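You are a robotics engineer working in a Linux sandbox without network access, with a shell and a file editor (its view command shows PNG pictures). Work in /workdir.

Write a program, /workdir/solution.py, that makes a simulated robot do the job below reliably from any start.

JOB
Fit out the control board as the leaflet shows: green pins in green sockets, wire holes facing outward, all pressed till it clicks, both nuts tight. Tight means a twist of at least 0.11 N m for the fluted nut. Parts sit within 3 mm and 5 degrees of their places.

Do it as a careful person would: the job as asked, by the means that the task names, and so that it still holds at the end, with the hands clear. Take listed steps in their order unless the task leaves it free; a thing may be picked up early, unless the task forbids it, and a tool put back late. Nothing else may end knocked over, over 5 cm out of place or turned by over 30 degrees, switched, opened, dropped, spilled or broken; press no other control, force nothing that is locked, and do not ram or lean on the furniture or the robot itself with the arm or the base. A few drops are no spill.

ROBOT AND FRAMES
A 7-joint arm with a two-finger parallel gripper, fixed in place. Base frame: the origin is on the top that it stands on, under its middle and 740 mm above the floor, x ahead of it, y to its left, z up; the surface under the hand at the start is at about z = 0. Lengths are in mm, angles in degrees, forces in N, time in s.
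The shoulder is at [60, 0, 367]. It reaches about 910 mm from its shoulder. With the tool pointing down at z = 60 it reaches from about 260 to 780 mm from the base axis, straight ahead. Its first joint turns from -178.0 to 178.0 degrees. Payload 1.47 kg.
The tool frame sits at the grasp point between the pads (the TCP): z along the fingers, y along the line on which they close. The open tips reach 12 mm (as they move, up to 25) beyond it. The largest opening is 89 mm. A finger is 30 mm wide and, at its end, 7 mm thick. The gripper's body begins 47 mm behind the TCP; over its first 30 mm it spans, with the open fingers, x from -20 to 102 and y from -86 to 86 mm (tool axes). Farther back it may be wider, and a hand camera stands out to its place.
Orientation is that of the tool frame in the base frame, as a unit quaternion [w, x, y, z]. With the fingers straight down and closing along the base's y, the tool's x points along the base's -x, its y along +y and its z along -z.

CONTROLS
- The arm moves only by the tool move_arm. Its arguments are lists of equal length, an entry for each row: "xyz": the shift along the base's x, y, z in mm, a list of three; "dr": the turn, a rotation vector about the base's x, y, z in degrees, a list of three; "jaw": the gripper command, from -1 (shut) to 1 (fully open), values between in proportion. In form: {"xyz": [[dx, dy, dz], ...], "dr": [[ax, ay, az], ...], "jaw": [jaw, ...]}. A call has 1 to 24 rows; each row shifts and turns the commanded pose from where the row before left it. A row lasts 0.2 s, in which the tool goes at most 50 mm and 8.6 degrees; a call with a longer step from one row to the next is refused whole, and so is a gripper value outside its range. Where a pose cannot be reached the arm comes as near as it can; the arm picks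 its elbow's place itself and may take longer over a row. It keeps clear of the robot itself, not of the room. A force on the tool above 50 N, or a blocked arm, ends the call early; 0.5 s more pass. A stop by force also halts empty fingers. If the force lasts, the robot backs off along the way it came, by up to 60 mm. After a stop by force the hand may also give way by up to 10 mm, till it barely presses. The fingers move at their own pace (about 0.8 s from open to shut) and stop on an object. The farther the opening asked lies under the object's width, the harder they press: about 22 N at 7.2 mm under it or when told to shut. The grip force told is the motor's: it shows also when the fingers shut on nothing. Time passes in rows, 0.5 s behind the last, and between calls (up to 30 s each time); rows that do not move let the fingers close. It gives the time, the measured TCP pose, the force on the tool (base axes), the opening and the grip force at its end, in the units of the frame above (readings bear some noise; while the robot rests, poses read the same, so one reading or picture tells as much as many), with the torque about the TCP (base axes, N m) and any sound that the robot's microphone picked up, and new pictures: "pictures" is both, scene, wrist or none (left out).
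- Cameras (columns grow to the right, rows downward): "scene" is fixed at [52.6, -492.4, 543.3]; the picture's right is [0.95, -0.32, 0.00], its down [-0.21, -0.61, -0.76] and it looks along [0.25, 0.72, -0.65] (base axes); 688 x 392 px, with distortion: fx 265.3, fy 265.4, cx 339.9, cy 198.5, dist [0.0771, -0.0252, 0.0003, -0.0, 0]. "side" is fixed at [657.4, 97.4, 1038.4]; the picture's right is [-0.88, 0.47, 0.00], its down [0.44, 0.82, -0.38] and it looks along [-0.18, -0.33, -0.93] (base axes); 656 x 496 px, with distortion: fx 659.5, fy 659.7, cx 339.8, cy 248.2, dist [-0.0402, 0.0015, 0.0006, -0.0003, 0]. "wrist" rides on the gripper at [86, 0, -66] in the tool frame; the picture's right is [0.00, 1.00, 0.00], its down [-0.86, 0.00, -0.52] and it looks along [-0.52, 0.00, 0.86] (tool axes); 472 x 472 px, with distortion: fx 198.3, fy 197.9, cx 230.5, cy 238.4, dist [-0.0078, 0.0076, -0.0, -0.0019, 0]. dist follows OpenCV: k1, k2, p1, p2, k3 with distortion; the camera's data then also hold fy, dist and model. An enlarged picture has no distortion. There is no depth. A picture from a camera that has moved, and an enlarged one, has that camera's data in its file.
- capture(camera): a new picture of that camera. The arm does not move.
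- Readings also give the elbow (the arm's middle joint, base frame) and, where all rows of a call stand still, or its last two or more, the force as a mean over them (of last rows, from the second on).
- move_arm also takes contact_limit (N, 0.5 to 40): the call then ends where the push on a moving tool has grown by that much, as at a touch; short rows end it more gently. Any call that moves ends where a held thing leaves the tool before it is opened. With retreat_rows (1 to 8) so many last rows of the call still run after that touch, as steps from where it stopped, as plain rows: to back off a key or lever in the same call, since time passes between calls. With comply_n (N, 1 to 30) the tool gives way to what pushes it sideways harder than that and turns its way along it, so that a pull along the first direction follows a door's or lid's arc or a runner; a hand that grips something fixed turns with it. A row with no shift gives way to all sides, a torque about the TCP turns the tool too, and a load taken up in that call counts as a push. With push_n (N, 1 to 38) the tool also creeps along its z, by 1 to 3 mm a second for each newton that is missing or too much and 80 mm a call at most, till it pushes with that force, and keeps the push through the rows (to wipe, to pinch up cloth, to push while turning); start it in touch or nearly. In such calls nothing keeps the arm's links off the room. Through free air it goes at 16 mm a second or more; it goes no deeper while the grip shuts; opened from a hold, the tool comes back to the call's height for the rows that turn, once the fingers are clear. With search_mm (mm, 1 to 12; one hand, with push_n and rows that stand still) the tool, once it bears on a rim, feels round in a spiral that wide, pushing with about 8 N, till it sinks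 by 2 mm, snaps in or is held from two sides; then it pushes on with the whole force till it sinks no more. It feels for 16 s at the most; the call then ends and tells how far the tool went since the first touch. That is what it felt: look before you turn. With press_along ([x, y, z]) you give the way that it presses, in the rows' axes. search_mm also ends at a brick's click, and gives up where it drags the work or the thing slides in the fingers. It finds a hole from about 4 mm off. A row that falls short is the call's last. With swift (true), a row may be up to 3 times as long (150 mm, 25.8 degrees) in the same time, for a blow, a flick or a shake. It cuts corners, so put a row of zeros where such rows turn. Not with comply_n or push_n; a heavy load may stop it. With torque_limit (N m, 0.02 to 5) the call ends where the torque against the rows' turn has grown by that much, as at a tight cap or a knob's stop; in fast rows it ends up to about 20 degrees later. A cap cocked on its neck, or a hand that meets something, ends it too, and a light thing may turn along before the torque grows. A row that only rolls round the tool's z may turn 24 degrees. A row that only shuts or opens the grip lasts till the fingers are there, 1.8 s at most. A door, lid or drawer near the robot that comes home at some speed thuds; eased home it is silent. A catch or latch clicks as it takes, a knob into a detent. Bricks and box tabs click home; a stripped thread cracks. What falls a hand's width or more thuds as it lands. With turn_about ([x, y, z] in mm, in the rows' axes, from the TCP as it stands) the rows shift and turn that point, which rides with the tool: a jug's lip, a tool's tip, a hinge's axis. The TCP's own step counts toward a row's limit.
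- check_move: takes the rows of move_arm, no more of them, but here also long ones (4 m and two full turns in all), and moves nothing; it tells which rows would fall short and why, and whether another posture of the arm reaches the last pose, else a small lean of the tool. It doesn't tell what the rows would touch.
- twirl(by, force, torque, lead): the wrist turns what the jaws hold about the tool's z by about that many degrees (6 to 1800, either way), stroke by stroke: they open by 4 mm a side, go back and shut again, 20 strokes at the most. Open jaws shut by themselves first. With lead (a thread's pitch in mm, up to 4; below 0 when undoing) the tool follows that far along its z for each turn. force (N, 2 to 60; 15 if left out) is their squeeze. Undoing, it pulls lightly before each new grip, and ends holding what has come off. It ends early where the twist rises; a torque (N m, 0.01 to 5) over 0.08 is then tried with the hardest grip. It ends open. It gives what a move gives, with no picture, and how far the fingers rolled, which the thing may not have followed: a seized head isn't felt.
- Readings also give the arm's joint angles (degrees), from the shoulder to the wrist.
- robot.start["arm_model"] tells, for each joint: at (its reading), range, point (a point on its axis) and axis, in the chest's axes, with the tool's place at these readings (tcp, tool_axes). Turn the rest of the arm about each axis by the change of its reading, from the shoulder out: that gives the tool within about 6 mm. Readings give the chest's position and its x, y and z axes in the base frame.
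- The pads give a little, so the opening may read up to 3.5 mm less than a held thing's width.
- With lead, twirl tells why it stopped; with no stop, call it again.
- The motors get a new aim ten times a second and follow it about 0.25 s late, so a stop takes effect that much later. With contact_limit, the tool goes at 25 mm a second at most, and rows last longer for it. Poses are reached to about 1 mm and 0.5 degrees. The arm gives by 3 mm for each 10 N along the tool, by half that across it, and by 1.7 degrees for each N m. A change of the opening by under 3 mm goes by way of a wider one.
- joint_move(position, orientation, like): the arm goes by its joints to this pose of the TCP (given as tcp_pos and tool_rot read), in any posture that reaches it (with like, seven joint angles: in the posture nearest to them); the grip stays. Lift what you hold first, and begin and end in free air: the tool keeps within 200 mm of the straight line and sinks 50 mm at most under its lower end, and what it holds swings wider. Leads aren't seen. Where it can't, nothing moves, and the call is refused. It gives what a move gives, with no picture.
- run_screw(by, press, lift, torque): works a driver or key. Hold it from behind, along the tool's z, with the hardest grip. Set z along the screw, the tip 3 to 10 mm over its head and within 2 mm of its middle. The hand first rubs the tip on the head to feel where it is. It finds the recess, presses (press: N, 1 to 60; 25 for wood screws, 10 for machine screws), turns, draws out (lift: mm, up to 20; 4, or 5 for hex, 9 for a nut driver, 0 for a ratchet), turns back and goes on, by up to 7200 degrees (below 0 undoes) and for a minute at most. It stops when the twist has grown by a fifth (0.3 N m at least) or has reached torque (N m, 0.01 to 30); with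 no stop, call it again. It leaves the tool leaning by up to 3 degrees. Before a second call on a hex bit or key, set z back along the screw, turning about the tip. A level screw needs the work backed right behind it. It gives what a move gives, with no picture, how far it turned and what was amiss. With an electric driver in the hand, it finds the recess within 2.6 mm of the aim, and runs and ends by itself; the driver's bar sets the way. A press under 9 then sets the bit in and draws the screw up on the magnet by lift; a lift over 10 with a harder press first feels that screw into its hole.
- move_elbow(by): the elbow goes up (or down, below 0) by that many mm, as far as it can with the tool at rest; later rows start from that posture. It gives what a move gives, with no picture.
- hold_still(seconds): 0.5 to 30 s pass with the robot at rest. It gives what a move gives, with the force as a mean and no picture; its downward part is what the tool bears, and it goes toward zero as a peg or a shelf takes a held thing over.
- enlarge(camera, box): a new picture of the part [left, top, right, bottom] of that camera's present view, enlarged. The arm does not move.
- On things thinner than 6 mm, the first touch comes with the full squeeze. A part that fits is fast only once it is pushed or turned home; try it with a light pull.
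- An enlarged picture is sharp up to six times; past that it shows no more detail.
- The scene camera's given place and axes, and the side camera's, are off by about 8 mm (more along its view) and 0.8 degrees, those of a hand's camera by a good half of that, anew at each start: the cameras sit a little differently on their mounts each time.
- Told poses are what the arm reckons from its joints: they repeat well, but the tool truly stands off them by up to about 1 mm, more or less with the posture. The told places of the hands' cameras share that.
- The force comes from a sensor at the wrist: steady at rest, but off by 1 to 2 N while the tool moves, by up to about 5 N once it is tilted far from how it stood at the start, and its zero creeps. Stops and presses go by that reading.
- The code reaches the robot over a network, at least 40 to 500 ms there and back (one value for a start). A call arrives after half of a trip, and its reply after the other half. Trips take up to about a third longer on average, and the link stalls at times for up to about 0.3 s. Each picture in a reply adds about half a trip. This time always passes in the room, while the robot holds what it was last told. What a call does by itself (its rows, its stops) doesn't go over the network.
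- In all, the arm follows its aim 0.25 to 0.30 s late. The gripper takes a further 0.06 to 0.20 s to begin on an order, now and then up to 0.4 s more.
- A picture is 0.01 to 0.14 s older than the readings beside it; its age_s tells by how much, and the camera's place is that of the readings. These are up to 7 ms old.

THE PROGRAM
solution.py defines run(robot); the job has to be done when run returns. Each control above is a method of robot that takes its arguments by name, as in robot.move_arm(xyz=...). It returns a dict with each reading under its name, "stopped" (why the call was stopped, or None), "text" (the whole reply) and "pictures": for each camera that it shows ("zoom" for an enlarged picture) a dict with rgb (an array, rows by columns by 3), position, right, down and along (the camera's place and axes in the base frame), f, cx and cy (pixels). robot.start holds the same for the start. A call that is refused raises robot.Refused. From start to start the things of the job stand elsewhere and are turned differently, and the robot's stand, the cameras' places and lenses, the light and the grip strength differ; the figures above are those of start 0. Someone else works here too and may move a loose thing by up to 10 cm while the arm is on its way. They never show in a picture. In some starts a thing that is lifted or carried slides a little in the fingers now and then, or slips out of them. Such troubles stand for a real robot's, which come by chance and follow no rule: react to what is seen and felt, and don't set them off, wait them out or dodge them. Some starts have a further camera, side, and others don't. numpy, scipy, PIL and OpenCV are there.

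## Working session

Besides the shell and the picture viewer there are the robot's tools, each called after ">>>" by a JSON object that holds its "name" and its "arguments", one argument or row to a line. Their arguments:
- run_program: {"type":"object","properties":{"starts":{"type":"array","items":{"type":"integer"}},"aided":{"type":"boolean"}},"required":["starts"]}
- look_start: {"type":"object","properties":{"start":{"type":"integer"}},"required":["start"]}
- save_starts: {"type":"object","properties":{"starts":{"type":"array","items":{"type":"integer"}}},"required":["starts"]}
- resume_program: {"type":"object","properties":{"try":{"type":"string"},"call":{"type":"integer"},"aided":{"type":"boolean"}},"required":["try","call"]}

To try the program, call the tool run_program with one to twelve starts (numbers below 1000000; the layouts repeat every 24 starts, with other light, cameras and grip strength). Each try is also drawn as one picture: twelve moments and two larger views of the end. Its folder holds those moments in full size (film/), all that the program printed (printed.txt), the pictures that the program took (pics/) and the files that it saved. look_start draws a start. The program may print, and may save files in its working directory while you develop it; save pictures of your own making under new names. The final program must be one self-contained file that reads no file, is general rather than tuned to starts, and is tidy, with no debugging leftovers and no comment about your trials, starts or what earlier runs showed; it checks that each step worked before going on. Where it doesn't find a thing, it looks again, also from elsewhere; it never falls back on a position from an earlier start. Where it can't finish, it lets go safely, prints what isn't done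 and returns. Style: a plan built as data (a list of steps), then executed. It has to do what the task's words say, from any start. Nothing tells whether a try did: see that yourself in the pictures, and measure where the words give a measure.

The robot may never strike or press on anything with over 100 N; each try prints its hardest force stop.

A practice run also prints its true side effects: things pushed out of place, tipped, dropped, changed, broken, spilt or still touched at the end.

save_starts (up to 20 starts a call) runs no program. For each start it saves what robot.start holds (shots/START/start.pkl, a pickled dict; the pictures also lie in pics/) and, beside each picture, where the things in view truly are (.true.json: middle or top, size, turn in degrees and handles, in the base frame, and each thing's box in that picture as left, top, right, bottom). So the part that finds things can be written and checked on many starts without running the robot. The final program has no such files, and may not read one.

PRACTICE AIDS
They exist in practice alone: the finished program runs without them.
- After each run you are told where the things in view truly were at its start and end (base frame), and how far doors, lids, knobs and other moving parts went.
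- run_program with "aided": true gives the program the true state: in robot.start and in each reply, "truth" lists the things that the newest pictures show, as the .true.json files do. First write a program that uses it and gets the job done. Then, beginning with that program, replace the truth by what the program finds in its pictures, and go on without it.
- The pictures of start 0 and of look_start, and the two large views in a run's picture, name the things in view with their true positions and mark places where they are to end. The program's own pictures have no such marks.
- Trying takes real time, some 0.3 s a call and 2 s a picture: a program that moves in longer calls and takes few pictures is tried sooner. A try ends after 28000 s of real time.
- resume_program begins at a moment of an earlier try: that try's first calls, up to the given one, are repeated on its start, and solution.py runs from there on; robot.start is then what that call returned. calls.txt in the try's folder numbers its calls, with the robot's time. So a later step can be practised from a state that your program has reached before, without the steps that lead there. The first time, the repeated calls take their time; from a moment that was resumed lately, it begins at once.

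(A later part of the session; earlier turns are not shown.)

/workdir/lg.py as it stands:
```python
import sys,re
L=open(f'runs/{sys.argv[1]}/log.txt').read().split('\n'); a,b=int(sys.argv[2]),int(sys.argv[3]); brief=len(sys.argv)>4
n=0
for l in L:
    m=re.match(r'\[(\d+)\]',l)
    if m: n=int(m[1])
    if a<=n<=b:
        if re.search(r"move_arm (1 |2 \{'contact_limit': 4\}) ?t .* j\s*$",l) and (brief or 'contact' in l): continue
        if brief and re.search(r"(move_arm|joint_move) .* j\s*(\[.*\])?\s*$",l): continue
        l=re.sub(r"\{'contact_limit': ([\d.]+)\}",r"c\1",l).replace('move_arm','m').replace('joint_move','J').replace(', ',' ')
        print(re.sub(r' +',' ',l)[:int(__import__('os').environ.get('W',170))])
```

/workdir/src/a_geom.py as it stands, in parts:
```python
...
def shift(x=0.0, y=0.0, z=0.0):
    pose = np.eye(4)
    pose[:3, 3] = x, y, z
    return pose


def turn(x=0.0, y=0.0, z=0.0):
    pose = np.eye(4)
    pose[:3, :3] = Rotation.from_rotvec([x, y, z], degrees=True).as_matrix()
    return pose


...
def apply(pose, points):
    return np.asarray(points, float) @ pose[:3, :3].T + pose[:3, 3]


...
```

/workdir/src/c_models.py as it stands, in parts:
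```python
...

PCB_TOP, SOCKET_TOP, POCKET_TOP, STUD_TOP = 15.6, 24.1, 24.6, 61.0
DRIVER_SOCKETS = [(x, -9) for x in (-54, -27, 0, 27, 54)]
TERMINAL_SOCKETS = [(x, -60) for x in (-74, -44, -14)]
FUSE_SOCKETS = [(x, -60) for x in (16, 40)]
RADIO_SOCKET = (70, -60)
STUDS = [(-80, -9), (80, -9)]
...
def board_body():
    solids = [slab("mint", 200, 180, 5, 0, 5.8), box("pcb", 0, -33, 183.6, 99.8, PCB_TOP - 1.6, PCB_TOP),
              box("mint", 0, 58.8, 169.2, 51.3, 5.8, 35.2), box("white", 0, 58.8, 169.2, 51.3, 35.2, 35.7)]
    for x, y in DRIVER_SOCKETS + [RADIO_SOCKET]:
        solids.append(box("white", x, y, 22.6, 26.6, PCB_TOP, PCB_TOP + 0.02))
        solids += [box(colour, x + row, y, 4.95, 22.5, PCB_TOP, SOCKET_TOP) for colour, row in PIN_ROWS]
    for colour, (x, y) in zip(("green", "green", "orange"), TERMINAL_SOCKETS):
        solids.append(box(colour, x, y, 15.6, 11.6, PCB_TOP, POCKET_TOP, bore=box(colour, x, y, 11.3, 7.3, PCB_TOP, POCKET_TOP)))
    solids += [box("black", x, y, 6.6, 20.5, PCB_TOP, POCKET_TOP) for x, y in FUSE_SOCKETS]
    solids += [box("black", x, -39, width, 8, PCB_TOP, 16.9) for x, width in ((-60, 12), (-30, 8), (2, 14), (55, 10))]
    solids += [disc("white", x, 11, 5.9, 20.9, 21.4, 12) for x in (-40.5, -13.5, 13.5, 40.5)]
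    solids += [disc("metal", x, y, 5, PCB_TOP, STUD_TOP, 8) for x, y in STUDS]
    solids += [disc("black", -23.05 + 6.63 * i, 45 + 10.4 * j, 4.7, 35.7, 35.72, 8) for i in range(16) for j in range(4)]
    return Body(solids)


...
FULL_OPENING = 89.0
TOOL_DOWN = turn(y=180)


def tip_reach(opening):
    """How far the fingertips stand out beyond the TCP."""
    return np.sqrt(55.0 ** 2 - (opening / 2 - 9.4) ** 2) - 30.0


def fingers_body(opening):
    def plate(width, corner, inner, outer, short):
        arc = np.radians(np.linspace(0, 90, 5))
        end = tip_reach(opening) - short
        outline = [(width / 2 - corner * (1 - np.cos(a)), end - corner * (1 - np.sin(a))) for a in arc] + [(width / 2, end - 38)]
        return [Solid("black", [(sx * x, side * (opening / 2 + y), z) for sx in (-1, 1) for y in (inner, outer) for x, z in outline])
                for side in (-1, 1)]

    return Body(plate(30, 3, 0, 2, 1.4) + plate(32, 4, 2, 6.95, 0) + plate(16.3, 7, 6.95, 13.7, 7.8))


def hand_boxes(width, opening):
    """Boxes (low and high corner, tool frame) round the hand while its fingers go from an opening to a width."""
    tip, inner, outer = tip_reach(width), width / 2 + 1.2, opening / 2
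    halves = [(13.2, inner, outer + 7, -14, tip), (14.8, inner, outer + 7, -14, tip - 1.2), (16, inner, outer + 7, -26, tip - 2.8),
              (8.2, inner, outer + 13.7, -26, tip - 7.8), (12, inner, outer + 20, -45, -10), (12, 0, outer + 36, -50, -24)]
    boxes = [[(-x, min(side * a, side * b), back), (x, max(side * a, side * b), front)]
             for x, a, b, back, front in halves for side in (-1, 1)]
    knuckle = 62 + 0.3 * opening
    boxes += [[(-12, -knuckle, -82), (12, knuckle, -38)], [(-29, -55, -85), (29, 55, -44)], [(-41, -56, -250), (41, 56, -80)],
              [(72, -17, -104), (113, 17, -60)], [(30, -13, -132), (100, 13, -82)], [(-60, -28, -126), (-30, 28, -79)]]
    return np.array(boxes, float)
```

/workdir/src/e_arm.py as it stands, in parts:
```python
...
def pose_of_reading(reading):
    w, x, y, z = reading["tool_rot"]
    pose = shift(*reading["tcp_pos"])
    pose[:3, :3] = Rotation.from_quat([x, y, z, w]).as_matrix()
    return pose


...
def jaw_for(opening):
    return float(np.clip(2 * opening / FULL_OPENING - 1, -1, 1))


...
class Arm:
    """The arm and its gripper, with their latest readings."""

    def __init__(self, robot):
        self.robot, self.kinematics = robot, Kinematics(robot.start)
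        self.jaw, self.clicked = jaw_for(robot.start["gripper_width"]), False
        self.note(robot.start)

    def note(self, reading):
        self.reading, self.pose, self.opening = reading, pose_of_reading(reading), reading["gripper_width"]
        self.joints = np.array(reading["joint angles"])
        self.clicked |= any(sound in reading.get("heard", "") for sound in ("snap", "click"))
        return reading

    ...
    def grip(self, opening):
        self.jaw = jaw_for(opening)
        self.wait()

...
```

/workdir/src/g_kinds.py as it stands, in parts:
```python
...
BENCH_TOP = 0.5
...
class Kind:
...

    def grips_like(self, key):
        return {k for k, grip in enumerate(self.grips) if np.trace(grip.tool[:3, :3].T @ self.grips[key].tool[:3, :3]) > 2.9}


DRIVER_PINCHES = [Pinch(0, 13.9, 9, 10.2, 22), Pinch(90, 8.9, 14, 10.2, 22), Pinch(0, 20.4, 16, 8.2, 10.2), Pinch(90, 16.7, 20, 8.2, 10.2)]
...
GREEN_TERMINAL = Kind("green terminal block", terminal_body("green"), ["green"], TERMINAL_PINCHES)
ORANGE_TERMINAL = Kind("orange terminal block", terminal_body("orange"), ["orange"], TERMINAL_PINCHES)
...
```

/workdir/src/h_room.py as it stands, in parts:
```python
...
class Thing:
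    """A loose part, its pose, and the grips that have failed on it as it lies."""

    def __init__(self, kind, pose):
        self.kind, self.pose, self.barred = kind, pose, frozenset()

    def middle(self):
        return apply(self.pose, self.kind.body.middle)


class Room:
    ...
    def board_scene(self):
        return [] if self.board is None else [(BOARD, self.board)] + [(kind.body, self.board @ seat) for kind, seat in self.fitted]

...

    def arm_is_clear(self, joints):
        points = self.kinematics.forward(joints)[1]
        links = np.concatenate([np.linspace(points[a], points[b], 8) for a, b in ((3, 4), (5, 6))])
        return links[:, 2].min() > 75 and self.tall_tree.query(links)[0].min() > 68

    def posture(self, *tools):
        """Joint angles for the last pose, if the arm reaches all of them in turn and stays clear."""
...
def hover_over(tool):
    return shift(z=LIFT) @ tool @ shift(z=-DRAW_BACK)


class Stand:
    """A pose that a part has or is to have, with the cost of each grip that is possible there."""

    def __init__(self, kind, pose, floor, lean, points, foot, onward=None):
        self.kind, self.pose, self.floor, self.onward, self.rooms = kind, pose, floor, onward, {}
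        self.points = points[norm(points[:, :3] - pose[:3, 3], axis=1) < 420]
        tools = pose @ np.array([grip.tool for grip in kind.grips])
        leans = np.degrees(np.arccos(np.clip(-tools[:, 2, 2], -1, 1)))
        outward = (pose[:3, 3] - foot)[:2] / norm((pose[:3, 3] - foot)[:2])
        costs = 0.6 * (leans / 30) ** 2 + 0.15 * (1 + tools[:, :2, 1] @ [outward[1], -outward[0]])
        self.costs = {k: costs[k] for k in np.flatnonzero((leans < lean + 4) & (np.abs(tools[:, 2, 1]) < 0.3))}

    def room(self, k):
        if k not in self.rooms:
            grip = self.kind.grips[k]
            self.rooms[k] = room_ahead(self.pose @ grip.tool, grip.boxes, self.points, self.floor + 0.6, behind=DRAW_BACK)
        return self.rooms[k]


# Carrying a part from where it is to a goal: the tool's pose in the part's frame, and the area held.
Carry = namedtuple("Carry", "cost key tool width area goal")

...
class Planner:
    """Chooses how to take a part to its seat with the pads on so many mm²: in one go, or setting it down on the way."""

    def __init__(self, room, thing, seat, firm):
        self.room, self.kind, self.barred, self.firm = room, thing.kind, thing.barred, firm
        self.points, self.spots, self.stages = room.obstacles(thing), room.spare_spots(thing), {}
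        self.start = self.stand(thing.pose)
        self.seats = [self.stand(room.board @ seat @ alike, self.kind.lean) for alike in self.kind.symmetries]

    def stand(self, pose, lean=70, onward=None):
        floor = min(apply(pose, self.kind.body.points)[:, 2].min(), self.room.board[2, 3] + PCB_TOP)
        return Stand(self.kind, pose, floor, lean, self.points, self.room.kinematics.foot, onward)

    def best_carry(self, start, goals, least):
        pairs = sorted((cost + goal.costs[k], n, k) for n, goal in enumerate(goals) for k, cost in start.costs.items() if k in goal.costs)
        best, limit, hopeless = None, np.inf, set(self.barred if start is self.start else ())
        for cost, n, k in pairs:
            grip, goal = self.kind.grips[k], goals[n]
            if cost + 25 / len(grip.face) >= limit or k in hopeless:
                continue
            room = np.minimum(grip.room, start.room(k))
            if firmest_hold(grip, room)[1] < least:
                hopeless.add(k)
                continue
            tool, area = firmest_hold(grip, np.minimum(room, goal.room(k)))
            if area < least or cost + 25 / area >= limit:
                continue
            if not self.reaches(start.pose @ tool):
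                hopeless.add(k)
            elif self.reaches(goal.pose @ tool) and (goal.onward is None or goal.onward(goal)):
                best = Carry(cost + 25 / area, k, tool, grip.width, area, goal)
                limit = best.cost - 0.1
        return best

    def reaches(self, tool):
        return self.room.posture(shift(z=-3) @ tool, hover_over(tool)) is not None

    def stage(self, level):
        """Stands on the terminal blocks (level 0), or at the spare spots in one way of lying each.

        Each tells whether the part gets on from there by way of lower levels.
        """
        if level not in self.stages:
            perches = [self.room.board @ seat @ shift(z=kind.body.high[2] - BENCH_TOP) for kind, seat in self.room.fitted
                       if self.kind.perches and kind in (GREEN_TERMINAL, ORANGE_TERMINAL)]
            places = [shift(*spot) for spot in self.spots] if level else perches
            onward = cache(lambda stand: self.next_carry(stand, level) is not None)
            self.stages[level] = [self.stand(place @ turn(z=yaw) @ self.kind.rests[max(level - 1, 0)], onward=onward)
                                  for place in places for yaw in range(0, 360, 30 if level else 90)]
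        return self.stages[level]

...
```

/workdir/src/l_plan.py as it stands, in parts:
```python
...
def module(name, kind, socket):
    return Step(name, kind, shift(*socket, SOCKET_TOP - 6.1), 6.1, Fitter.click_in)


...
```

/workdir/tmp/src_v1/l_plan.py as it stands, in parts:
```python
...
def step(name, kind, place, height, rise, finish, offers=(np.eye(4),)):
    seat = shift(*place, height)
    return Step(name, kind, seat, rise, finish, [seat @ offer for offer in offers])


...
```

```bash
cd /workdir && for s in 0 1 2; do echo == $s; grep -n "DONE\|TROUBLE\|pop" runs/020_start$s/log.txt | cut -c1-220; done; cat t_plan.py t_ins.py
```

```text
== 0
174:[192] -- attempt DONE driver in X 34s
210:[218] -- attempt DONE driver in Y 39s
249:[247] move_arm 1  t 295.2 [454.4, -259.3, 55.2] F [0.5, 0.5, -0.6] w 16.0 0.0 j   {'heard': 'pop'} 
254:[251] !! attempt TROUBLE the part is not seen in its place
277:[267] move_arm 6 {'contact_limit': 8} t 325.5 [453.7, -257.7, 57.8] F [-5.1, 4.2, 10.0] w 14.1 15.1 j  stopped in row 3: TOUCH {'heard': 'pop'} 
278:[267] !! attempt TROUBLE the axis driver did not come up with the hand
339:[312] -- attempt DONE driver in Z 40s
380:[343] -- attempt DONE driver in E0 34s
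420:[373] -- attempt DONE driver in E1 35s
474:[414] -- attempt DONE terminal block in IN 50s
527:[455] -- attempt DONE terminal block in BED 42s
576:[492] -- attempt DONE terminal block in HOT 37s
668:[561] -- attempt DONE fuse in 15A 71s
762:[632] -- attempt DONE fuse in 10A 78s
803:[662] -- attempt DONE radio module 48s
845:[693] -- attempt DONE first spacer 41s
900:[732] -- attempt DONE second spacer 62s
942:[763] -- attempt DONE fan bracket 50s
984:[795] !! attempt TROUBLE the hand was stopped: stopped in row 4: the force on the tool changed by as much as was asked; the commanded pose now lies on the row's line, as far along as the tool got
1014:[817] !! attempt TROUBLE the fluted nut did not come up with the hand
1044:[837] !! look_again TROUBLE the fluted nut is not where it was expected
1045:[837] !! attempt TROUBLE the fluted nut is not where it was expected
1131:[922] !! line_up TROUBLE the hand was stopped: stopped in row 3: the force on the tool changed by as much as was asked; the commanded pose now lies on the row's line, as far along as the tool got
1132:[922] !! attempt TROUBLE the hand was stopped: stopped in row 3: the force on the tool changed by as much as was asked; the commanded pose now lies on the row's line, as far along as the tool got
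1184:[959] !! line_up TROUBLE the hand was stopped: stopped in row 3: the force on the tool changed by as much as was asked; the commanded pose now lies on the row's line, as far along as the tool got
1185:[959] !! attempt TROUBLE the hand was stopped: stopped in row 3: the force on the tool changed by as much as was asked; the commanded pose now lies on the row's line, as far along as the tool got
1236:[995] !! line_up TROUBLE the hand was stopped: stopped in row 3: the force on the tool changed by as much as was asked; the commanded pose now lies on the row's line, as far along as the tool got
1237:[995] !! attempt TROUBLE the hand was stopped: stopped in row 3: the force on the tool changed by as much as was asked; the commanded pose now lies on the row's line, as far along as the tool got
1283:[1027] !! line_up TROUBLE the hand was stopped: stopped in row 17: the force on the tool changed by as much as was asked; the commanded pose now lies on the row's line, as far along as the tool got
1284:[1027] !! attempt TROUBLE the hand was stopped: stopped in row 17: the force on the tool changed by as much as was asked; the commanded pose now lies on the row's line, as far along as the tool got
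1337:[1065] !! line_up TROUBLE the hand was stopped: stopped in row 3: the force on the tool changed by as much as was asked; the commanded pose now lies on the row's line, as far along as the tool got
1338:[1065] !! attempt TROUBLE the hand was stopped: stopped in row 3: the force on the tool changed by as much as was asked; the commanded pose now lies on the row's line, as far along as the tool got
== 1
187:[205] -- attempt DONE driver in X 34s
225:[233] -- attempt DONE driver in Y 39s
266:[264] -- attempt DONE driver in Z 35s
303:[291] -- attempt DONE driver in E0 32s
341:[319] -- attempt DONE driver in E1 34s
392:[358] -- attempt DONE terminal block in IN 40s
443:[397] -- attempt DONE terminal block in BED 42s
454:[403] !! look_again TROUBLE the orange terminal block is not where it was expected
455:[403] !! attempt TROUBLE the orange terminal block is not where it was expected
591:[504] -- attempt DONE terminal block in HOT 91s
680:[570] -- attempt DONE fuse in 15A 65s
775:[642] -- attempt DONE fuse in 10A 73s
806:[664] !! line_up TROUBLE the hand was stopped: stopped in row 3: the force on the tool changed by as much as was asked; the commanded pose now lies on the row's line, as far along as the tool got
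807:[664] !! attempt TROUBLE the hand was stopped: stopped in row 3: the force on the tool changed by as much as was asked; the commanded pose now lies on the row's line, as far along as the tool got
861:[703] !! line_up TROUBLE the hand was stopped: stopped in row 2: the force on the tool changed by as much as was asked; the commanded pose now lies on the row's line, as far along as the tool got
862:[703] !! attempt TROUBLE the hand was stopped: stopped in row 2: the force on the tool changed by as much as was asked; the commanded pose now lies on the row's line, as far along as the tool got
914:[740] !! line_up TROUBLE the hand was stopped: stopped in row 3: the force on the tool changed by as much as was asked; the commanded pose now lies on the row's line, as far along as the tool got
915:[740] !! attempt TROUBLE the hand was stopped: stopped in row 3: the force on the tool changed by as much as was asked; the commanded pose now lies on the row's line, as far along as the tool got
968:[778] !! line_up TROUBLE the hand was stopped: stopped in row 2: the force on the tool changed by as much as was asked; the commanded pose now lies on the row's line, as far along as the tool got
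969:[778] !! attempt TROUBLE the hand was stopped: stopped in row 2: the force on the tool changed by as much as was asked; the commanded pose now lies on the row's line, as far along as the tool got
1019:[813] !! line_up TROUBLE the hand was stopped: stopped in row 3: the force on the tool changed by as much as was asked; the commanded pose now lies on the row's line, as far along as the tool got
1020:[813] !! attempt TROUBLE the hand was stopped: stopped in row 3: the force on the tool changed by as much as was asked; the commanded pose now lies on the row's line, as far along as the tool got
1073:[851] !! line_up TROUBLE the hand was stopped: stopped in row 2: the force on the tool changed by as much as was asked; the commanded pose now lies on the row's line, as far along as the tool got
1074:[851] !! attempt TROUBLE the hand was stopped: stopped in row 2: the force on the tool changed by as much as was asked; the commanded pose now lies on the row's line, as far along as the tool got
1127:[889] !! line_up TROUBLE the hand was stopped: stopped in row 2: the force on the tool changed by as much as was asked; the commanded pose now lies on the row's line, as far along as the tool got
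1128:[889] !! attempt TROUBLE the hand was stopped: stopped in row 2: the force on the tool changed by as much as was asked; the commanded pose now lies on the row's line, as far along as the tool got
1178:[924] !! line_up TROUBLE the hand was stopped: stopped in row 3: the force on the tool changed by as much as was asked; the commanded pose now lies on the row's line, as far along as the tool got
1179:[924] !! attempt TROUBLE the hand was stopped: stopped in row 3: the force on the tool changed by as much as was asked; the commanded pose now lies on the row's line, as far along as the tool got
== 2
183:[201] -- attempt DONE driver in X 34s
220:[228] -- attempt DONE driver in Y 37s
272:[269] !! press_home TROUBLE the part did not click home
273:[269] !! attempt TROUBLE the part did not click home
327:[308] -- attempt DONE driver in Z 44s
364:[335] -- attempt DONE driver in E0 33s
402:[363] -- attempt DONE driver in E1 34s
452:[401] -- attempt DONE terminal block in IN 41s
463:[407] !! look_again TROUBLE the green terminal block is not where it was expected
464:[407] !! attempt TROUBLE the green terminal block is not where it was expected
487:[424] !! look_again TROUBLE the green terminal block is not where it was expected
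488:[424] !! attempt TROUBLE the green terminal block is not where it was expected
511:[441] !! look_again TROUBLE the green terminal block is not where it was expected
512:[441] !! attempt TROUBLE the green terminal block is not where it was expected
535:[458] !! look_again TROUBLE the green terminal block is not where it was expected
536:[458] !! attempt TROUBLE the green terminal block is not where it was expected
559:[475] !! look_again TROUBLE the green terminal block is not where it was expected
560:[475] !! attempt TROUBLE the green terminal block is not where it was expected
583:[492] !! look_again TROUBLE the green terminal block is not where it was expected
584:[492] !! attempt TROUBLE the green terminal block is not where it was expected
607:[509] !! look_again TROUBLE the green terminal block is not where it was expected
608:[509] !! attempt TROUBLE the green terminal block is not where it was expected
631:[526] !! look_again TROUBLE the green terminal block is not where it was expected
632:[526] !! attempt TROUBLE the green terminal block is not where it was expected
from dev import *
import sys,time,os
ONLY=os.environ.get('ONLY','')
globals().update(load('a_geom','b_colour','b_shape','c_models','d_vision','d_find','e_arm','f_eye','g_kinds','h_room','i_scout','j_hand','k_fit','l_plan'))
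def world(s):
    w=pickle.load(open(f'data/world{s}.pkl','rb')); room=Room(Kinematics(w['start'])); room.board=w['board']; room.tall=w['tall']; room.tall_tree=KDTree(room.tall); room.clutter=w['clutter']; room.bare=w['bare']
    room.loose=[Thing(globals()[n],p) for n,p in w['loose']]
    for t in room.loose:
        if t.kind is SPACER: room.clutter=room.clutter[norm((room.clutter-t.middle())[:,:2],axis=1)>40]
    return room
def lean(T): return angle_between(T[:3,2],-UP)
def simulate(room,thing,seat):
    out=''
    for n in range(4):
        t=time.time(); c=None
        for least in (thing.kind.firm,.6*thing.kind.firm):
            c=c or Planner(room,thing,seat,least).first_carry()
        if c is None: return out+'NONE(%.0f,%.0f %.0fs)'%(*thing.middle()[:2],time.time()-t)
        out+='%s%.0f/%.0f w%.0f a%.0f%s '%('>' if n else '',lean(thing.pose@c.tool),lean(c.goal.pose@c.tool),c.width,c.area,('P' if c.goal.pose[2,3]>35 and c.goal.onward else '')+(' %.0fs'%(time.time()-t) if time.time()-t>1.5 else ''))
        thing.pose=c.goal.pose
        if c.goal.onward is None: break
    return out
if __name__=='__main__':
  for s in map(int,sys.argv[1:]):
    room=world(s); L=[]
    for st in PLAN:
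        kind,seat=st.kind,st.seat
        thing=min([t for t in room.loose if t.kind is kind],key=lambda t:abs(norm(t.middle()-room.kinematics.foot)-500))
        L.append(kind.name[:2].upper()+kind.name.split()[-1][:1]+' '+simulate(room,thing,st.seat) if ONLY in kind.name else ''); room.loose.remove(thing); room.fitted.append((kind,seat))
    print(s,'|'.join(filter(None,L)),flush=True)
import sys,re
for run in sys.argv[1:]:
    out=[]; cur=''
    for l in open(f'runs/{run}/log.txt'):
        if '-- line_up' in l: home=float(re.search(r'home ([\d.]+)',l)[1]); cur+=' |'
        m=re.search(r"move_arm \d+ \{'(contact_limit': (?:9|10|11|12|14|20|5|4.5)|push_n': \d+, 'search)[^}]*\} t \S+ \[(\S+), (\S+), (\S+)\]",l)
        if m and cur and 'row' in l and ('push' in m[1] or cur.endswith('|') or float(m[1].split()[-1])>5.5):
            went=re.search(r"first touch': (\[.*?\])",l)
            cur+=(' S'+(went[1].replace(' ','') if went else '') if 'push' in m[1] else ' c'+m[1].split()[-1])+('' if '14' in m[1] or '20' in m[1] else '@%.1f'%(float(m[4])-home))
        if 'heard' in l: cur+='*'+re.search(r"'heard': '(.*?)'",l)[1]
        if 'attempt TROUBLE' in l: cur+=' !!'
        if 'DONE' in l: out.append(l.split('DONE')[1].rsplit(' ',1)[0].replace('terminal block in','T').replace('driver in','D').replace('fuse in','F')+cur); cur=''
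    print(run,';'.join(out))
```

```bash
cd /workdir && W=200 python3 lg.py 020_start4 756 833 b; python3 t_ins.py 020_start0 020_start1 020_start2 020_start4
```

```text
[759] sight NUT d [-0.64 0.4 0. ] [-0. 0. 0.58] q 0.73 a 0.76
[759] search NUT 1 at [ 216.5 -259.96 6.17] yaw 103 tilt 0 q 0.74 a 0.76 0.4s
[759] sight NUT d [-0.32 0.27 0.91] [ 0.01 -0.19 -0.04] q 0.76 a 0.75
[759] -- look_again TRUE fluted nut d [ 0.45 0.01 -0.01] yaw -113.0 tilt 0 2s
[761] sight NUT d [ 0.54 -0.12 0. ] [ 0. 0. -0.08] q 0.74 a 0.78
[761] -- look_again TRUE fluted nut d [-0.09 0.13 -0.01] yaw -113.0 tilt 0 1s
[763] m 8 c2.5 t 1164.9 [217.4 -260.1 25.4] F [0.8 -0.2 0.7] w 27.3 0.0 j stopped in row 7: TOUCH 
[766] sight NUT d [ 0.46 -0.45 0. ] [ 0. 0. -0.39] q 0.68 a 0.75
[766] -- close_on vs plan [-0.51 -0.04 -0.34 0. 0.18 0.39] marks 385 z 0.4 TRUE fluted nut d [-0.66 0.54 0.06] yaw -113.0 tilt 0 4s
[771] slide [0.05 0. 0.06] pitch 0.5 gain 0.004 n 385 1.8s
[771] -- check_hold TRUE fluted nut d [-0.06 1.05 -0.16] yaw -114.0 tilt 0 3s
[772] sight BOARD d [-0.22 -0.39 1.05] [-0.01 0.04 0.02] q 0.73 a 0.70
[774] slide [0. 0. 0.] pitch 0.5 gain 0.003 n 385 1.1s
[774] -- check_hold TRUE fluted nut d [-0.74 0.99 -0.47] yaw -114.0 tilt 0 2s
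[775] sight BOARD d [0.17 0.02 1.05] [-0.01 -0. 0.03] q 0.76 a 0.76
[776] -- line_up home 81.9 17s
[777] m 11 c3 t 1190.6 [529.1 -252.2 85.8] F [1.2 0.4 0.7] w 20.8 25.5 j stopped in row 6: TOUCH 
[782] twirl {'by': 900 'force': 15 'torque': 0.15 'lead': 0.8} t 1254.7 [529.0 -252.3 82.2] F [0.6 0.0 0.5] w 31.6 0.0 j {'fingers rolled': 900.0 'strokes': 6} 
[787] twirl {'by': 900 'force': 15 'torque': 0.15 'lead': 0.8} t 1323.2 [529.1 -252.4 81.5] F [0.6 0.2 0.6] w 31.6 0.0 j {'fingers rolled': 900.0 'strokes': 6} 
[789] twirl {'by': 900 'force': 15 'torque': 0.15 'lead': 0.8} t 1356.0 [529.4 -252.3 81.8] F [0.8 0.2 0.6] w 31.6 0.1 j the twist at the wrist rose to the torque asked for {'fingers rolled': 183.0 's
[792] sight BOARD d [-0.87 0.82 0.64] [0.03 0.05 0.23] q 0.69 a 0.46
[793] sight NUT d [0.16 0.09 0.24] [ 0.01 0.09 -0.04] q 0.40 a 0.58
[793] sight NUT d [0.1 0.01 0.43] [ 0.18 -0.15 5.76] q 0.73 a 0.61
[793] sight NUT d [0.07 0.01 0.36] [-0.07 0.11 -4.45] q 0.71 a 0.61
[793] -- attempt DONE first nut 171s
[793] -- choose second nut: at [339.39 -65.14 6.02] lean 0/0 w 20.7 area 53 0s
[797] sight NUT d [0.52 0.01 0. ] [0. 0. 0.39] q 0.73 a 0.74
[797] search NUT 1 at [339.85 -65.14 6.16] yaw 74 tilt 0 q 0.73 a 0.74 0.3s
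[797] sight NUT d [-0.61 -0.06 1.37] [ 0.17 -0.35 0.06] q 0.75 a 0.73
[797] -- look_again TRUE radio module d [ 39.09 -136.88 19.98] yaw -180.0 tilt 0 1s
[799] sight NUT d [-0.01 0.5 0. ] [-0. -0. -0.11] q 0.74 a 0.73
[799] -- look_again TRUE radio module d [ 39.1 -137.38 19.98] yaw -180.0 tilt 0 1s
[802] m 8 c2.5 t 1375.4 [339.4 -64.6 25.4] F [0.7 0.1 1.0] w 27.5 0.1 j stopped in row 7: TOUCH 
[805] sight NUT d [0.51 0.08 0. ] [ 0. -0.01 -0.36] q 0.67 a 0.68
[805] -- close_on vs plan [-0.98 0.06 -0.48 -0. -0.12 0.36] marks 354 z 0.4 TRUE radio module d [ 38.52 -137.73 20.07] yaw -180.0 tilt 0 4s
[810] slide [0.05 0. 0.06] pitch 0.0 gain 0.018 n 354 0.8s
[810] -- check_hold TRUE tall spacer d [ 0.92 0.31 -119.56] yaw -103.0 tilt 0 1s
[811] sight BOARD d [0.51 0.24 1.22] [-0.03 0.01 -0.1 ] q 0.71 a 0.80
[813] slide [0.05 0. 0.06] pitch 0.0 gain 0.017 n 354 0.9s
[813] -- check_hold TRUE tall spacer d [ 1.05 0.39 -43.03] yaw -103.0 tilt 0 2s
[814] sight BOARD d [-0.21 -0.25 1.41] [-0.04 0.03 0.03] q 0.68 a 0.71
[815] -- line_up home 82.2 15s
[816] m 11 c3 t 1401.7 [368.3 -252.4 85.8] F [1.5 0.6 0.4] w 20.8 26.1 j stopped in row 6: TOUCH 
[821] twirl {'by': 900 'force': 15 'torque': 0.15 'lead': 0.8} t 1466.3 [368.5 -252.4 82.2] F [0.8 0.3 0.7] w 31.6 0.1 j {'fingers rolled': 900.0 'strokes': 6} 
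[825] twirl {'by': 900 'force': 15 'torque': 0.15 'lead': 0.8} t 1536.3 [368.4 -252.9 80.8] F [0.6 0.4 0.7] w 31.6 0.1 j {'fingers rolled': 900.0 'strokes': 6} 
[828] twirl {'by': 900 'force': 15 'torque': 0.15 'lead': 0.8} t 1570.7 [368.2 -252.0 81.0] F [0.8 0.1 0.8] w 31.6 0.1 j the twist at the wrist rose to the torque asked for {'fingers rolled': 183.0 's
[831] sight BOARD d [-0.62 1.11 0.72] [-0.02 0.04 -0.14] q 0.73 a 0.66
[832] sight NUT d [-0.02 -0.04 0.43] [ 0.1 -0.01 2.63] q 0.75 a 0.54
[832] sight NUT d [-0.07 -0.08 0.48] [ 0.07 0.24 -7.4 ] q 0.74 a 0.54
[832] sight NUT d [0.02 0.02 0.19] [ 0.08 -0.16 0.46] q 0.41 a 0.50
[832] -- attempt DONE second nut 226s
[832] -- choose fan: at [661.75 -87.11 5.53] lean 0/0 w 40 area 56 0s
020_start0  D X | c9@0.8*snap; D Y | c9@0.5*snap; D Z | c9@6.4 S[-0.6,0.9,-5.1]@1.3*snap*pop !!*snap*pop !! | c9@-0.4*snap; D E0 | c9@0.8*snap; D E1 | c9@0.2*snap; T IN | c9@6.9 S[-0.7,0.6,-4.6]@1.9 c14*snap; T BED | c9@1.6 c14*snap; T HOT | c9@2.6 c14*snap; F 15A | c9@3.3 c14*snap; F 10A | c9@2.9*snap; radio module | c9@4.4 S[0.3,2.3,-2.8]@1.4*snap; first spacer | c5@0.4; second spacer | c5@46.1 S[2.3,-0.5,-46.6]@-0.5; fan bracket | c5@-0.1
020_start1  D X | c9@0.9*snap; D Y | c9@1.3*snap; D Z | c9@0.8*snap; D E0 | c9@0.8*snap; D E1 | c9@0.9*snap; T IN | c9@2.4 c14*snap; T BED | c9@3.5 c14*snap; T HOT !! | c9@2.3 c14*snap; F 15A | c9@3.7*snap; F 10A | c9@3.8*snap
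020_start2  D X | c9@1.1*snap; D Y | c9@1.2*snap; D Z | c9@1.2 c14 !! | c9@0.7*snap; D E0 | c9@1.2*snap; D E1 | c9@0.8*snap; T IN | c9@2.1 c14*snap
020_start4  D X | c9@-0.5*snap; D Y !! | c9@-0.6*snap; D Z | c9@-0.8*snap; D E0 | c9@-0.8*snap; D E1 | c9@-0.7*snap; T IN | c9@0.9 c14*snap; T BED | c9@0.5 c14*snap; T HOT | c9@1.6 c14*snap; F 15A | c9@3.1 c14*snap; F 10A*pop | c9@3.1 c14*snap; radio module | c9@4.0 S[0.0,-0.1,-3.1]@0.6*snap; first spacer | c5@-1.0; second spacer | c5@31.8; fan bracket | c5@-1.1; first nut |; second nut |; fan | c9@-0.6*snap
```

```bash
cd /workdir && cp -r src data/src_v3 && python3 - <<'EOF'
import re
def sub(f,a,b,n=1):
    s=open(f).read(); assert s.count(a)>=1,(f,a); open(f,'w').write(s.replace(a,b) if n==0 else s.replace(a,b,n))
# models
f='src/c_models.py'
sub(f,"PCB_TOP, SOCKET_TOP, POCKET_TOP, STUD_TOP = 15.6, 24.1, 24.6, 61.0","PCB_TOP, POCKET_TOP, STUD_TOP = 15.6, 24.6, 61.0")
sub(f,"DRIVER_SOCKETS = [(x, -9) for x in (-54, -27, 0, 27, 54)]","DRIVER_SOCKETS = [(x, -9, 24.1) for x in (-54, -27, 0, 27, 54)]")
sub(f,"RADIO_SOCKET = (70, -60)","RADIO_SOCKET = (70, -60, 25.3)")
sub(f,"for x, y in DRIVER_SOCKETS + [RADIO_SOCKET]:","for x, y, top in DRIVER_SOCKETS + [RADIO_SOCKET]:")
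sub(f,"4.95, 22.5, PCB_TOP, SOCKET_TOP)","4.95, 22.5, PCB_TOP, top)")
sub(f,"""    halves = [(13.2, inner, outer + 7, -14, tip), (14.8, inner, outer + 7, -14, tip - 1.2), (16, inner, outer + 7, -26, tip - 2.8),
              (8.2, inner, outer + 13.7, -26, tip - 7.8), (12, inner, outer + 20, -45, -10), (12, 0, outer + 36, -50, -24)]""",
"""    halves = [(15.3, inner, outer + 7, -26, tip), (8.2, inner, outer + 13.7, -26, tip - 7.8),
              (12, inner, outer + 20, -45, -10), (12, 0, outer + 36, -50, -24)]""")
sub(f,"TOOL_DOWN = turn(y=180)\n","TOOL_DOWN = turn(y=180)\nCAMERA_PLACE = [86, 0, -66]\n")
sub(f,"def fingers_body(opening):",'''def fingertip_height(tool, opening):
    return apply(tool, list(product((-15, 15), (-opening / 2 - 7, opening / 2 + 7), [tip_reach(opening)])))[:, 2].min()


def fingers_body(opening):''')
# arm
f='src/e_arm.py'
sub(f,'''    """The arm and its gripper, with their latest readings."""''','''    """The arm and its gripper, with their latest readings.

    clicked: a part was heard to click home. pops: where the fingers were when a part was heard to come loose.
    """''')
sub(f,'''        self.jaw, self.clicked = jaw_for(robot.start["gripper_width"]), False
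        self.note(robot.start)
''','''        self.jaw, self.clicked, self.pops = jaw_for(robot.start["gripper_width"]), False, []
        self.note(robot.start)
''')
sub(f,'''        self.reading, self.pose, self.opening = reading, pose_of_reading(reading), reading["gripper_width"]
        self.joints = np.array(reading["joint angles"])
        self.clicked |= any(sound in reading.get("heard", "") for sound in ("snap", "click"))
''','''        heard = reading.get("heard", "")
        if "pop" in heard:
            self.pops.append(apply(self.pose, fingers_body(self.opening).outline))
        if "pop" in heard or "snap" in heard:
            self.clicked = heard.rfind("snap") > heard.rfind("pop")
        self.reading, self.pose, self.opening = reading, pose_of_reading(reading), reading["gripper_width"]
        self.joints = np.array(reading["joint angles"])
''')
# kinds
f='src/g_kinds.py'
sub(f,'''
    def grips_like(self, key):
        return {k for k, grip in enumerate(self.grips) if np.trace(grip.tool[:3, :3].T @ self.grips[key].tool[:3, :3]) > 2.9}
''','')
# room
f='src/h_room.py'
sub(f,'''    """A loose part, its pose, and the grips that have failed on it as it lies."""

    def __init__(self, kind, pose):
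        self.kind, self.pose, self.barred = kind, pose, frozenset()
''','''    """A loose part, its pose, and how often it has been tried to make it fast as it stands."""

    def __init__(self, kind, pose):
        self.kind, self.pose, self.tries = kind, pose, 0
''')
sub(f,"[(kind.body, self.board @ seat) for kind, seat in self.fitted]","[(step.kind.body, self.board @ step.seat) for step in self.fitted]")
sub(f,'''    def arm_is_clear(self, joints):''','''    def is_in_view(self, place, tool):
        return self.tall_tree.query(np.linspace(place, apply(tool, CAMERA_PLACE), 25))[0].min() > 13

    def arm_is_clear(self, joints):''')
sub(f,'''class Stand:''','''def is_like(tool, others):
    return any(norm((tool - other)[:3, 3]) < 25 and np.trace(tool[:3, :3].T @ other[:3, :3]) > 2.9 for other in others)


class Stand:''')
sub(f,'Carry = namedtuple("Carry", "cost key tool width area goal")','Carry = namedtuple("Carry", "cost tool width area goal")')
sub(f,'''    """Chooses how to take a part to its seat with the pads on so many mm²: in one go, or setting it down on the way."""

    def __init__(self, room, thing, seat, firm):
        self.room, self.kind, self.barred, self.firm = room, thing.kind, thing.barred, firm
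''','''    """Chooses how to take a part to its seat: in one go, or setting it down on the way.

    firm: the mm² that the pads are to hold at the seat. shunned: poses of the tool that are not to be used.
    """

    def __init__(self, room, thing, seat, firm, shunned):
        self.room, self.kind, self.firm, self.shunned = room, thing.kind, firm, shunned
''')
sub(f,"set(self.barred if start is self.start else ())","set()")
sub(f,"if not self.reaches(start.pose @ tool):","if not self.works(start, tool):")
sub(f,"elif self.reaches(goal.pose @ tool) and","elif self.works(goal, tool) and")
sub(f,"Carry(cost + 25 / area, k, tool,","Carry(cost + 25 / area, tool,")
sub(f,'''    def reaches(self, tool):
        return self.room.posture(shift(z=-3) @ tool, hover_over(tool)) is not None
''','''    def works(self, stand, grip):
        tool, middle = stand.pose @ grip, apply(stand.pose, self.kind.body.middle)
        return (not is_like(tool, self.shunned) and all(self.room.is_in_view(middle, pose) for pose in (tool, hover_over(tool)))
                and self.room.posture(shift(z=-3) @ tool, hover_over(tool)) is not None)
''')
sub(f,'''            perches = [self.room.board @ seat @ shift(z=kind.body.high[2] - BENCH_TOP) for kind, seat in self.room.fitted
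                       if self.kind.perches and kind in (GREEN_TERMINAL, ORANGE_TERMINAL)]''','''            perches = [self.room.board @ step.seat @ shift(z=step.kind.body.high[2] - BENCH_TOP) for step in self.room.fitted
                       if self.kind.perches and step.kind in (GREEN_TERMINAL, ORANGE_TERMINAL)]''')
sub(f,"range(0, 360, 30 if level else 90)","range(0, 360, 30 if level else 180)")
sub('t_plan.py',"Planner(room,thing,seat,least)","Planner(room,thing,seat,least,())")
sub('t_plan.py',"room.fitted.append((kind,seat))","room.fitted.append(st)")
f='src/l_plan.py'
sub(f,"shift(*socket, SOCKET_TOP - 6.1), 6.1,","shift(*socket) @ shift(z=-6.1), 6.1,")
EOF
(python3 t_plan.py 0 1 2 3 4 5 > tmp/p1.txt 2>&1 &  python3 t_plan.py 6 7 8 9 10 11 > tmp/p2.txt 2>&1; wait); cat tmp/p1.txt tmp/p2.txt
```

```text
0 AXd 0/0 w14 a87 |AXd 0/0 w14 a87 |AXd 0/0 w9 a136 |EXd 0/0 w9 a136 |EXd 0/0 w9 a136 |GRb 0/0 w12 a196 |GRb 15/15 w12 a196 |ORb 0/0 w15 a77 |BLf 0/0 w19 a36P >70/20 w19 a44 |REf 0/0 w19 a36P 40s >60/30 w19 a39 40s |RAm 0/0 w25 a32 |SPs 0/0 w14 a84 |SPs 30/30 w14 a93 |FAb 0/0 w46 a122 |FLn 0/0 w21 a53 |FLn 0/0 w21 a53 |FAf 30/30 w40 a49 >0/0 w40 a56 
1 AXd 0/0 w14 a87 |AXd 0/0 w14 a87 |AXd 15/15 w9 a110 |EXd 0/0 w14 a87 |EXd 0/0 w9 a136 |GRb 0/0 w12 a196 |GRb 0/0 w15 a77 |ORb 0/0 w12 a196 |BLf 0/0 w19 a36P >70/20 w19 a44 |REf 0/0 w19 a36P 28s >60/30 w19 a39 29s |RAm 15/15 w25 a32 |SPs 0/0 w14 a84 |SPs 0/0 w14 a84 |FAb 0/0 w46 a120 |FLn 0/0 w21 a53 |FLn 15/15 w21 a49 >0/0 w21 a53 |FAf 0/0 w40 a56 
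2 AXd 0/0 w14 a87 |AXd 0/0 w9 a136 |AXd 30/30 w14 a43 |EXd 0/0 w9 a136 |EXd 0/0 w9 a136 |GRb 0/0 w15 a154 |GRb 30/30 w12 a34 |ORb 0/0 w12 a196 |BLf 0/0 w19 a36P >70/20 w19 a44 |REf 60/60 w19 a14P 12s >60/30 w19 a39 31s |RAm 30/30 w17 a14 >0/0 w25 a32 |SPs 0/0 w14 a84 |SPs 15/15 w14 a86 |FAb 0/0 w46 a123 |FLn 0/0 w21 a53 |FLn 0/0 w21 a53 |FAf 0/0 w40 a56 
3 AXd 0/0 w14 a87 |AXd 0/0 w14 a87 |AXd 0/0 w9 a136 |EXd 0/0 w14 a87 |EXd 0/0 w14 a87 |GRb 0/0 w15 a154 |GRb 0/0 w15 a77 |ORb 0/0 w15 a77 |BLf NONE(286,-142 0s)|REf 0/0 w19 a36P 34s >60/30 w19 a39 37s |RAm 0/0 w25 a32 |SPs 0/0 w14 a84 |SPs 0/0 w14 a84 |FAb 0/0 w46 a123 |FLn 0/0 w21 a53 |FLn 15/15 w21 a49 >0/0 w21 a53 |FAf 0/0 w40 a56 
4 AXd 0/0 w14 a87 |AXd 0/0 w9 a136 |AXd 0/0 w14 a87 |EXd 0/0 w9 a136 |EXd 0/0 w14 a82 |GRb 0/0 w15 a154 |GRb 0/0 w12 a196 |ORb 0/0 w12 a196 |BLf 0/0 w19 a36P >70/20 w19 a44 |REf 0/0 w19 a36P 31s >60/30 w19 a39 33s |RAm 15/15 w17 a60 >0/0 w25 a32 |SPs 0/0 w14 a84 |SPs 0/0 w14 a84 |FAb 0/0 w46 a120 |FLn 0/0 w21 a53 |FLn 0/0 w21 a53 |FAf 0/0 w40 a56 
5 AXd 0/0 w14 a87 |AXd 0/0 w9 a136 |AXd 0/0 w14 a87 |EXd 0/0 w14 a87 |EXd 0/0 w14 a87 |GRb 0/0 w12 a196 |GRb 0/0 w12 a196 |ORb 0/0 w12 a196 |BLf 0/0 w19 a36P >70/20 w19 a44 |REf 0/0 w19 a36P 40s >60/30 w19 a39 41s |RAm 0/0 w17 a38 |SPs 0/0 w14 a84 |SPs 0/0 w14 a64 |FAb 0/0 w46 a121 |FLn 0/0 w21 a53 |FLn 0/0 w21 a53 |FAf 15/15 w40 a108 
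6 AXd 0/0 w14 a87 |AXd 15/15 w14 a76 |AXd 30/30 w9 a98 |EXd 0/0 w9 a136 |EXd 0/0 w9 a136 |GRb 0/0 w12 a196 |GRb 0/0 w12 a196 |ORb 0/0 w12 a196 |BLf 0/0 w19 a36P >70/20 w19 a44 |REf 0/0 w19 a36P 35s >60/30 w19 a39 35s |RAm 0/0 w17 a38 |SPs 15/15 w14 a86 |SPs 45/45 w14 a97 >0/0 w14 a84 |FAb 0/0 w46 a120 |FLn 0/0 w21 a53 |FLn 15/15 w21 a49 >0/0 w21 a53 |FAf 0/0 w40 a56 
7 AXd 0/0 w14 a87 |AXd 30/30 w14 a74 |AXd 60/60 w14 a18 >0/0 w9 a136 |EXd 0/0 w14 a87 |EXd 0/0 w14 a87 |GRb 0/0 w15 a154 |GRb 0/0 w12 a196 |ORb 0/0 w15 a77 |BLf 0/0 w19 a36P >70/20 w19 a44 |REf 0/0 w19 a36P 33s >60/30 w19 a39 35s |RAm 0/0 w25 a32 |SPs 0/0 w14 a84 |SPs 0/0 w14 a84 |FAb 0/0 w46 a120 |FLn 0/0 w21 a53 |FLn 0/0 w21 a53 |FAf 0/0 w40 a56 
8 AXd 0/0 w14 a87 |AXd 0/0 w9 a136 |AXd 0/0 w14 a87 |EXd 0/0 w9 a136 |EXd 0/0 w14 a87 |GRb 15/15 w12 a153 |GRb 0/0 w15 a77 |ORb 0/0 w15 a77 |BLf 0/0 w19 a36P >70/20 w19 a44 |REf 0/0 w19 a36P 30s >60/30 w19 a39 30s |RAm 0/0 w17 a38 |SPs 15/15 w14 a86 |SPs 30/30 w14 a93 |FAb 0/0 w46 a120 |FLn 0/0 w21 a53 |FLn 0/0 w21 a53 |FAf 45/45 w40 a68 >0/0 w40 a56 
9 AXd 0/0 w9 a136 |AXd 0/0 w9 a136 |AXd 0/0 w9 a136 |EXd 0/0 w14 a87 |EXd 0/0 w9 a136 |GRb 0/0 w12 a196 |GRb 0/0 w12 a196 |ORb 0/0 w12 a196 |BLf 0/0 w19 a36P >70/20 w19 a44 |REf 0/0 w19 a36P 33s >60/30 w19 a39 32s |RAm 0/0 w25 a32 |SPs 15/15 w14 a86 |SPs 30/30 w14 a93 |FAb 0/0 w46 a120 |FLn 0/0 w21 a53 |FLn 0/0 w21 a53 |FAf 15/15 w40 a92 
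10 AXd 0/0 w9 a136 |AXd 0/0 w9 a136 |AXd 15/15 w14 a75 |EXd 0/0 w9 a107 |EXd 15/15 w14 a76 |GRb 0/0 w12 a196 |GRb 0/0 w12 a196 |ORb 0/0 w12 a196 |BLf 0/0 w19 a36P >70/20 w19 a44 |REf 50/50 w19 a11P 31s >60/30 w19 a39 39s |RAm 0/0 w17 a38 |SPs 0/0 w14 a84 |SPs 0/0 w14 a84 |FAb 0/0 w46 a120 |FLn 0/0 w21 a53 |FLn 15/15 w21 a49 >0/0 w21 a53 |FAf 0/0 w40 a56 
11 AXd 0/0 w9 a136 |AXd 0/0 w14 a87 |AXd 30/30 w9 a33 |EXd 0/0 w14 a87 |EXd 0/0 w14 a87 |GRb 0/0 w15 a154 |GRb 15/15 w12 a196 |ORb 0/0 w12 a196 |BLf 0/0 w19 a36P >60/30 w19 a43 |REf 0/0 w19 a27P >60/30 w19 a44 |RAm 0/0 w17 a38 |SPs 0/0 w14 a84 |SPs 30/30 w14 a93 |FAb 0/0 w46 a120 |FLn 0/0 w21 a53 |FLn 0/0 w21 a53 |FAf 15/15 w40 a103 
```

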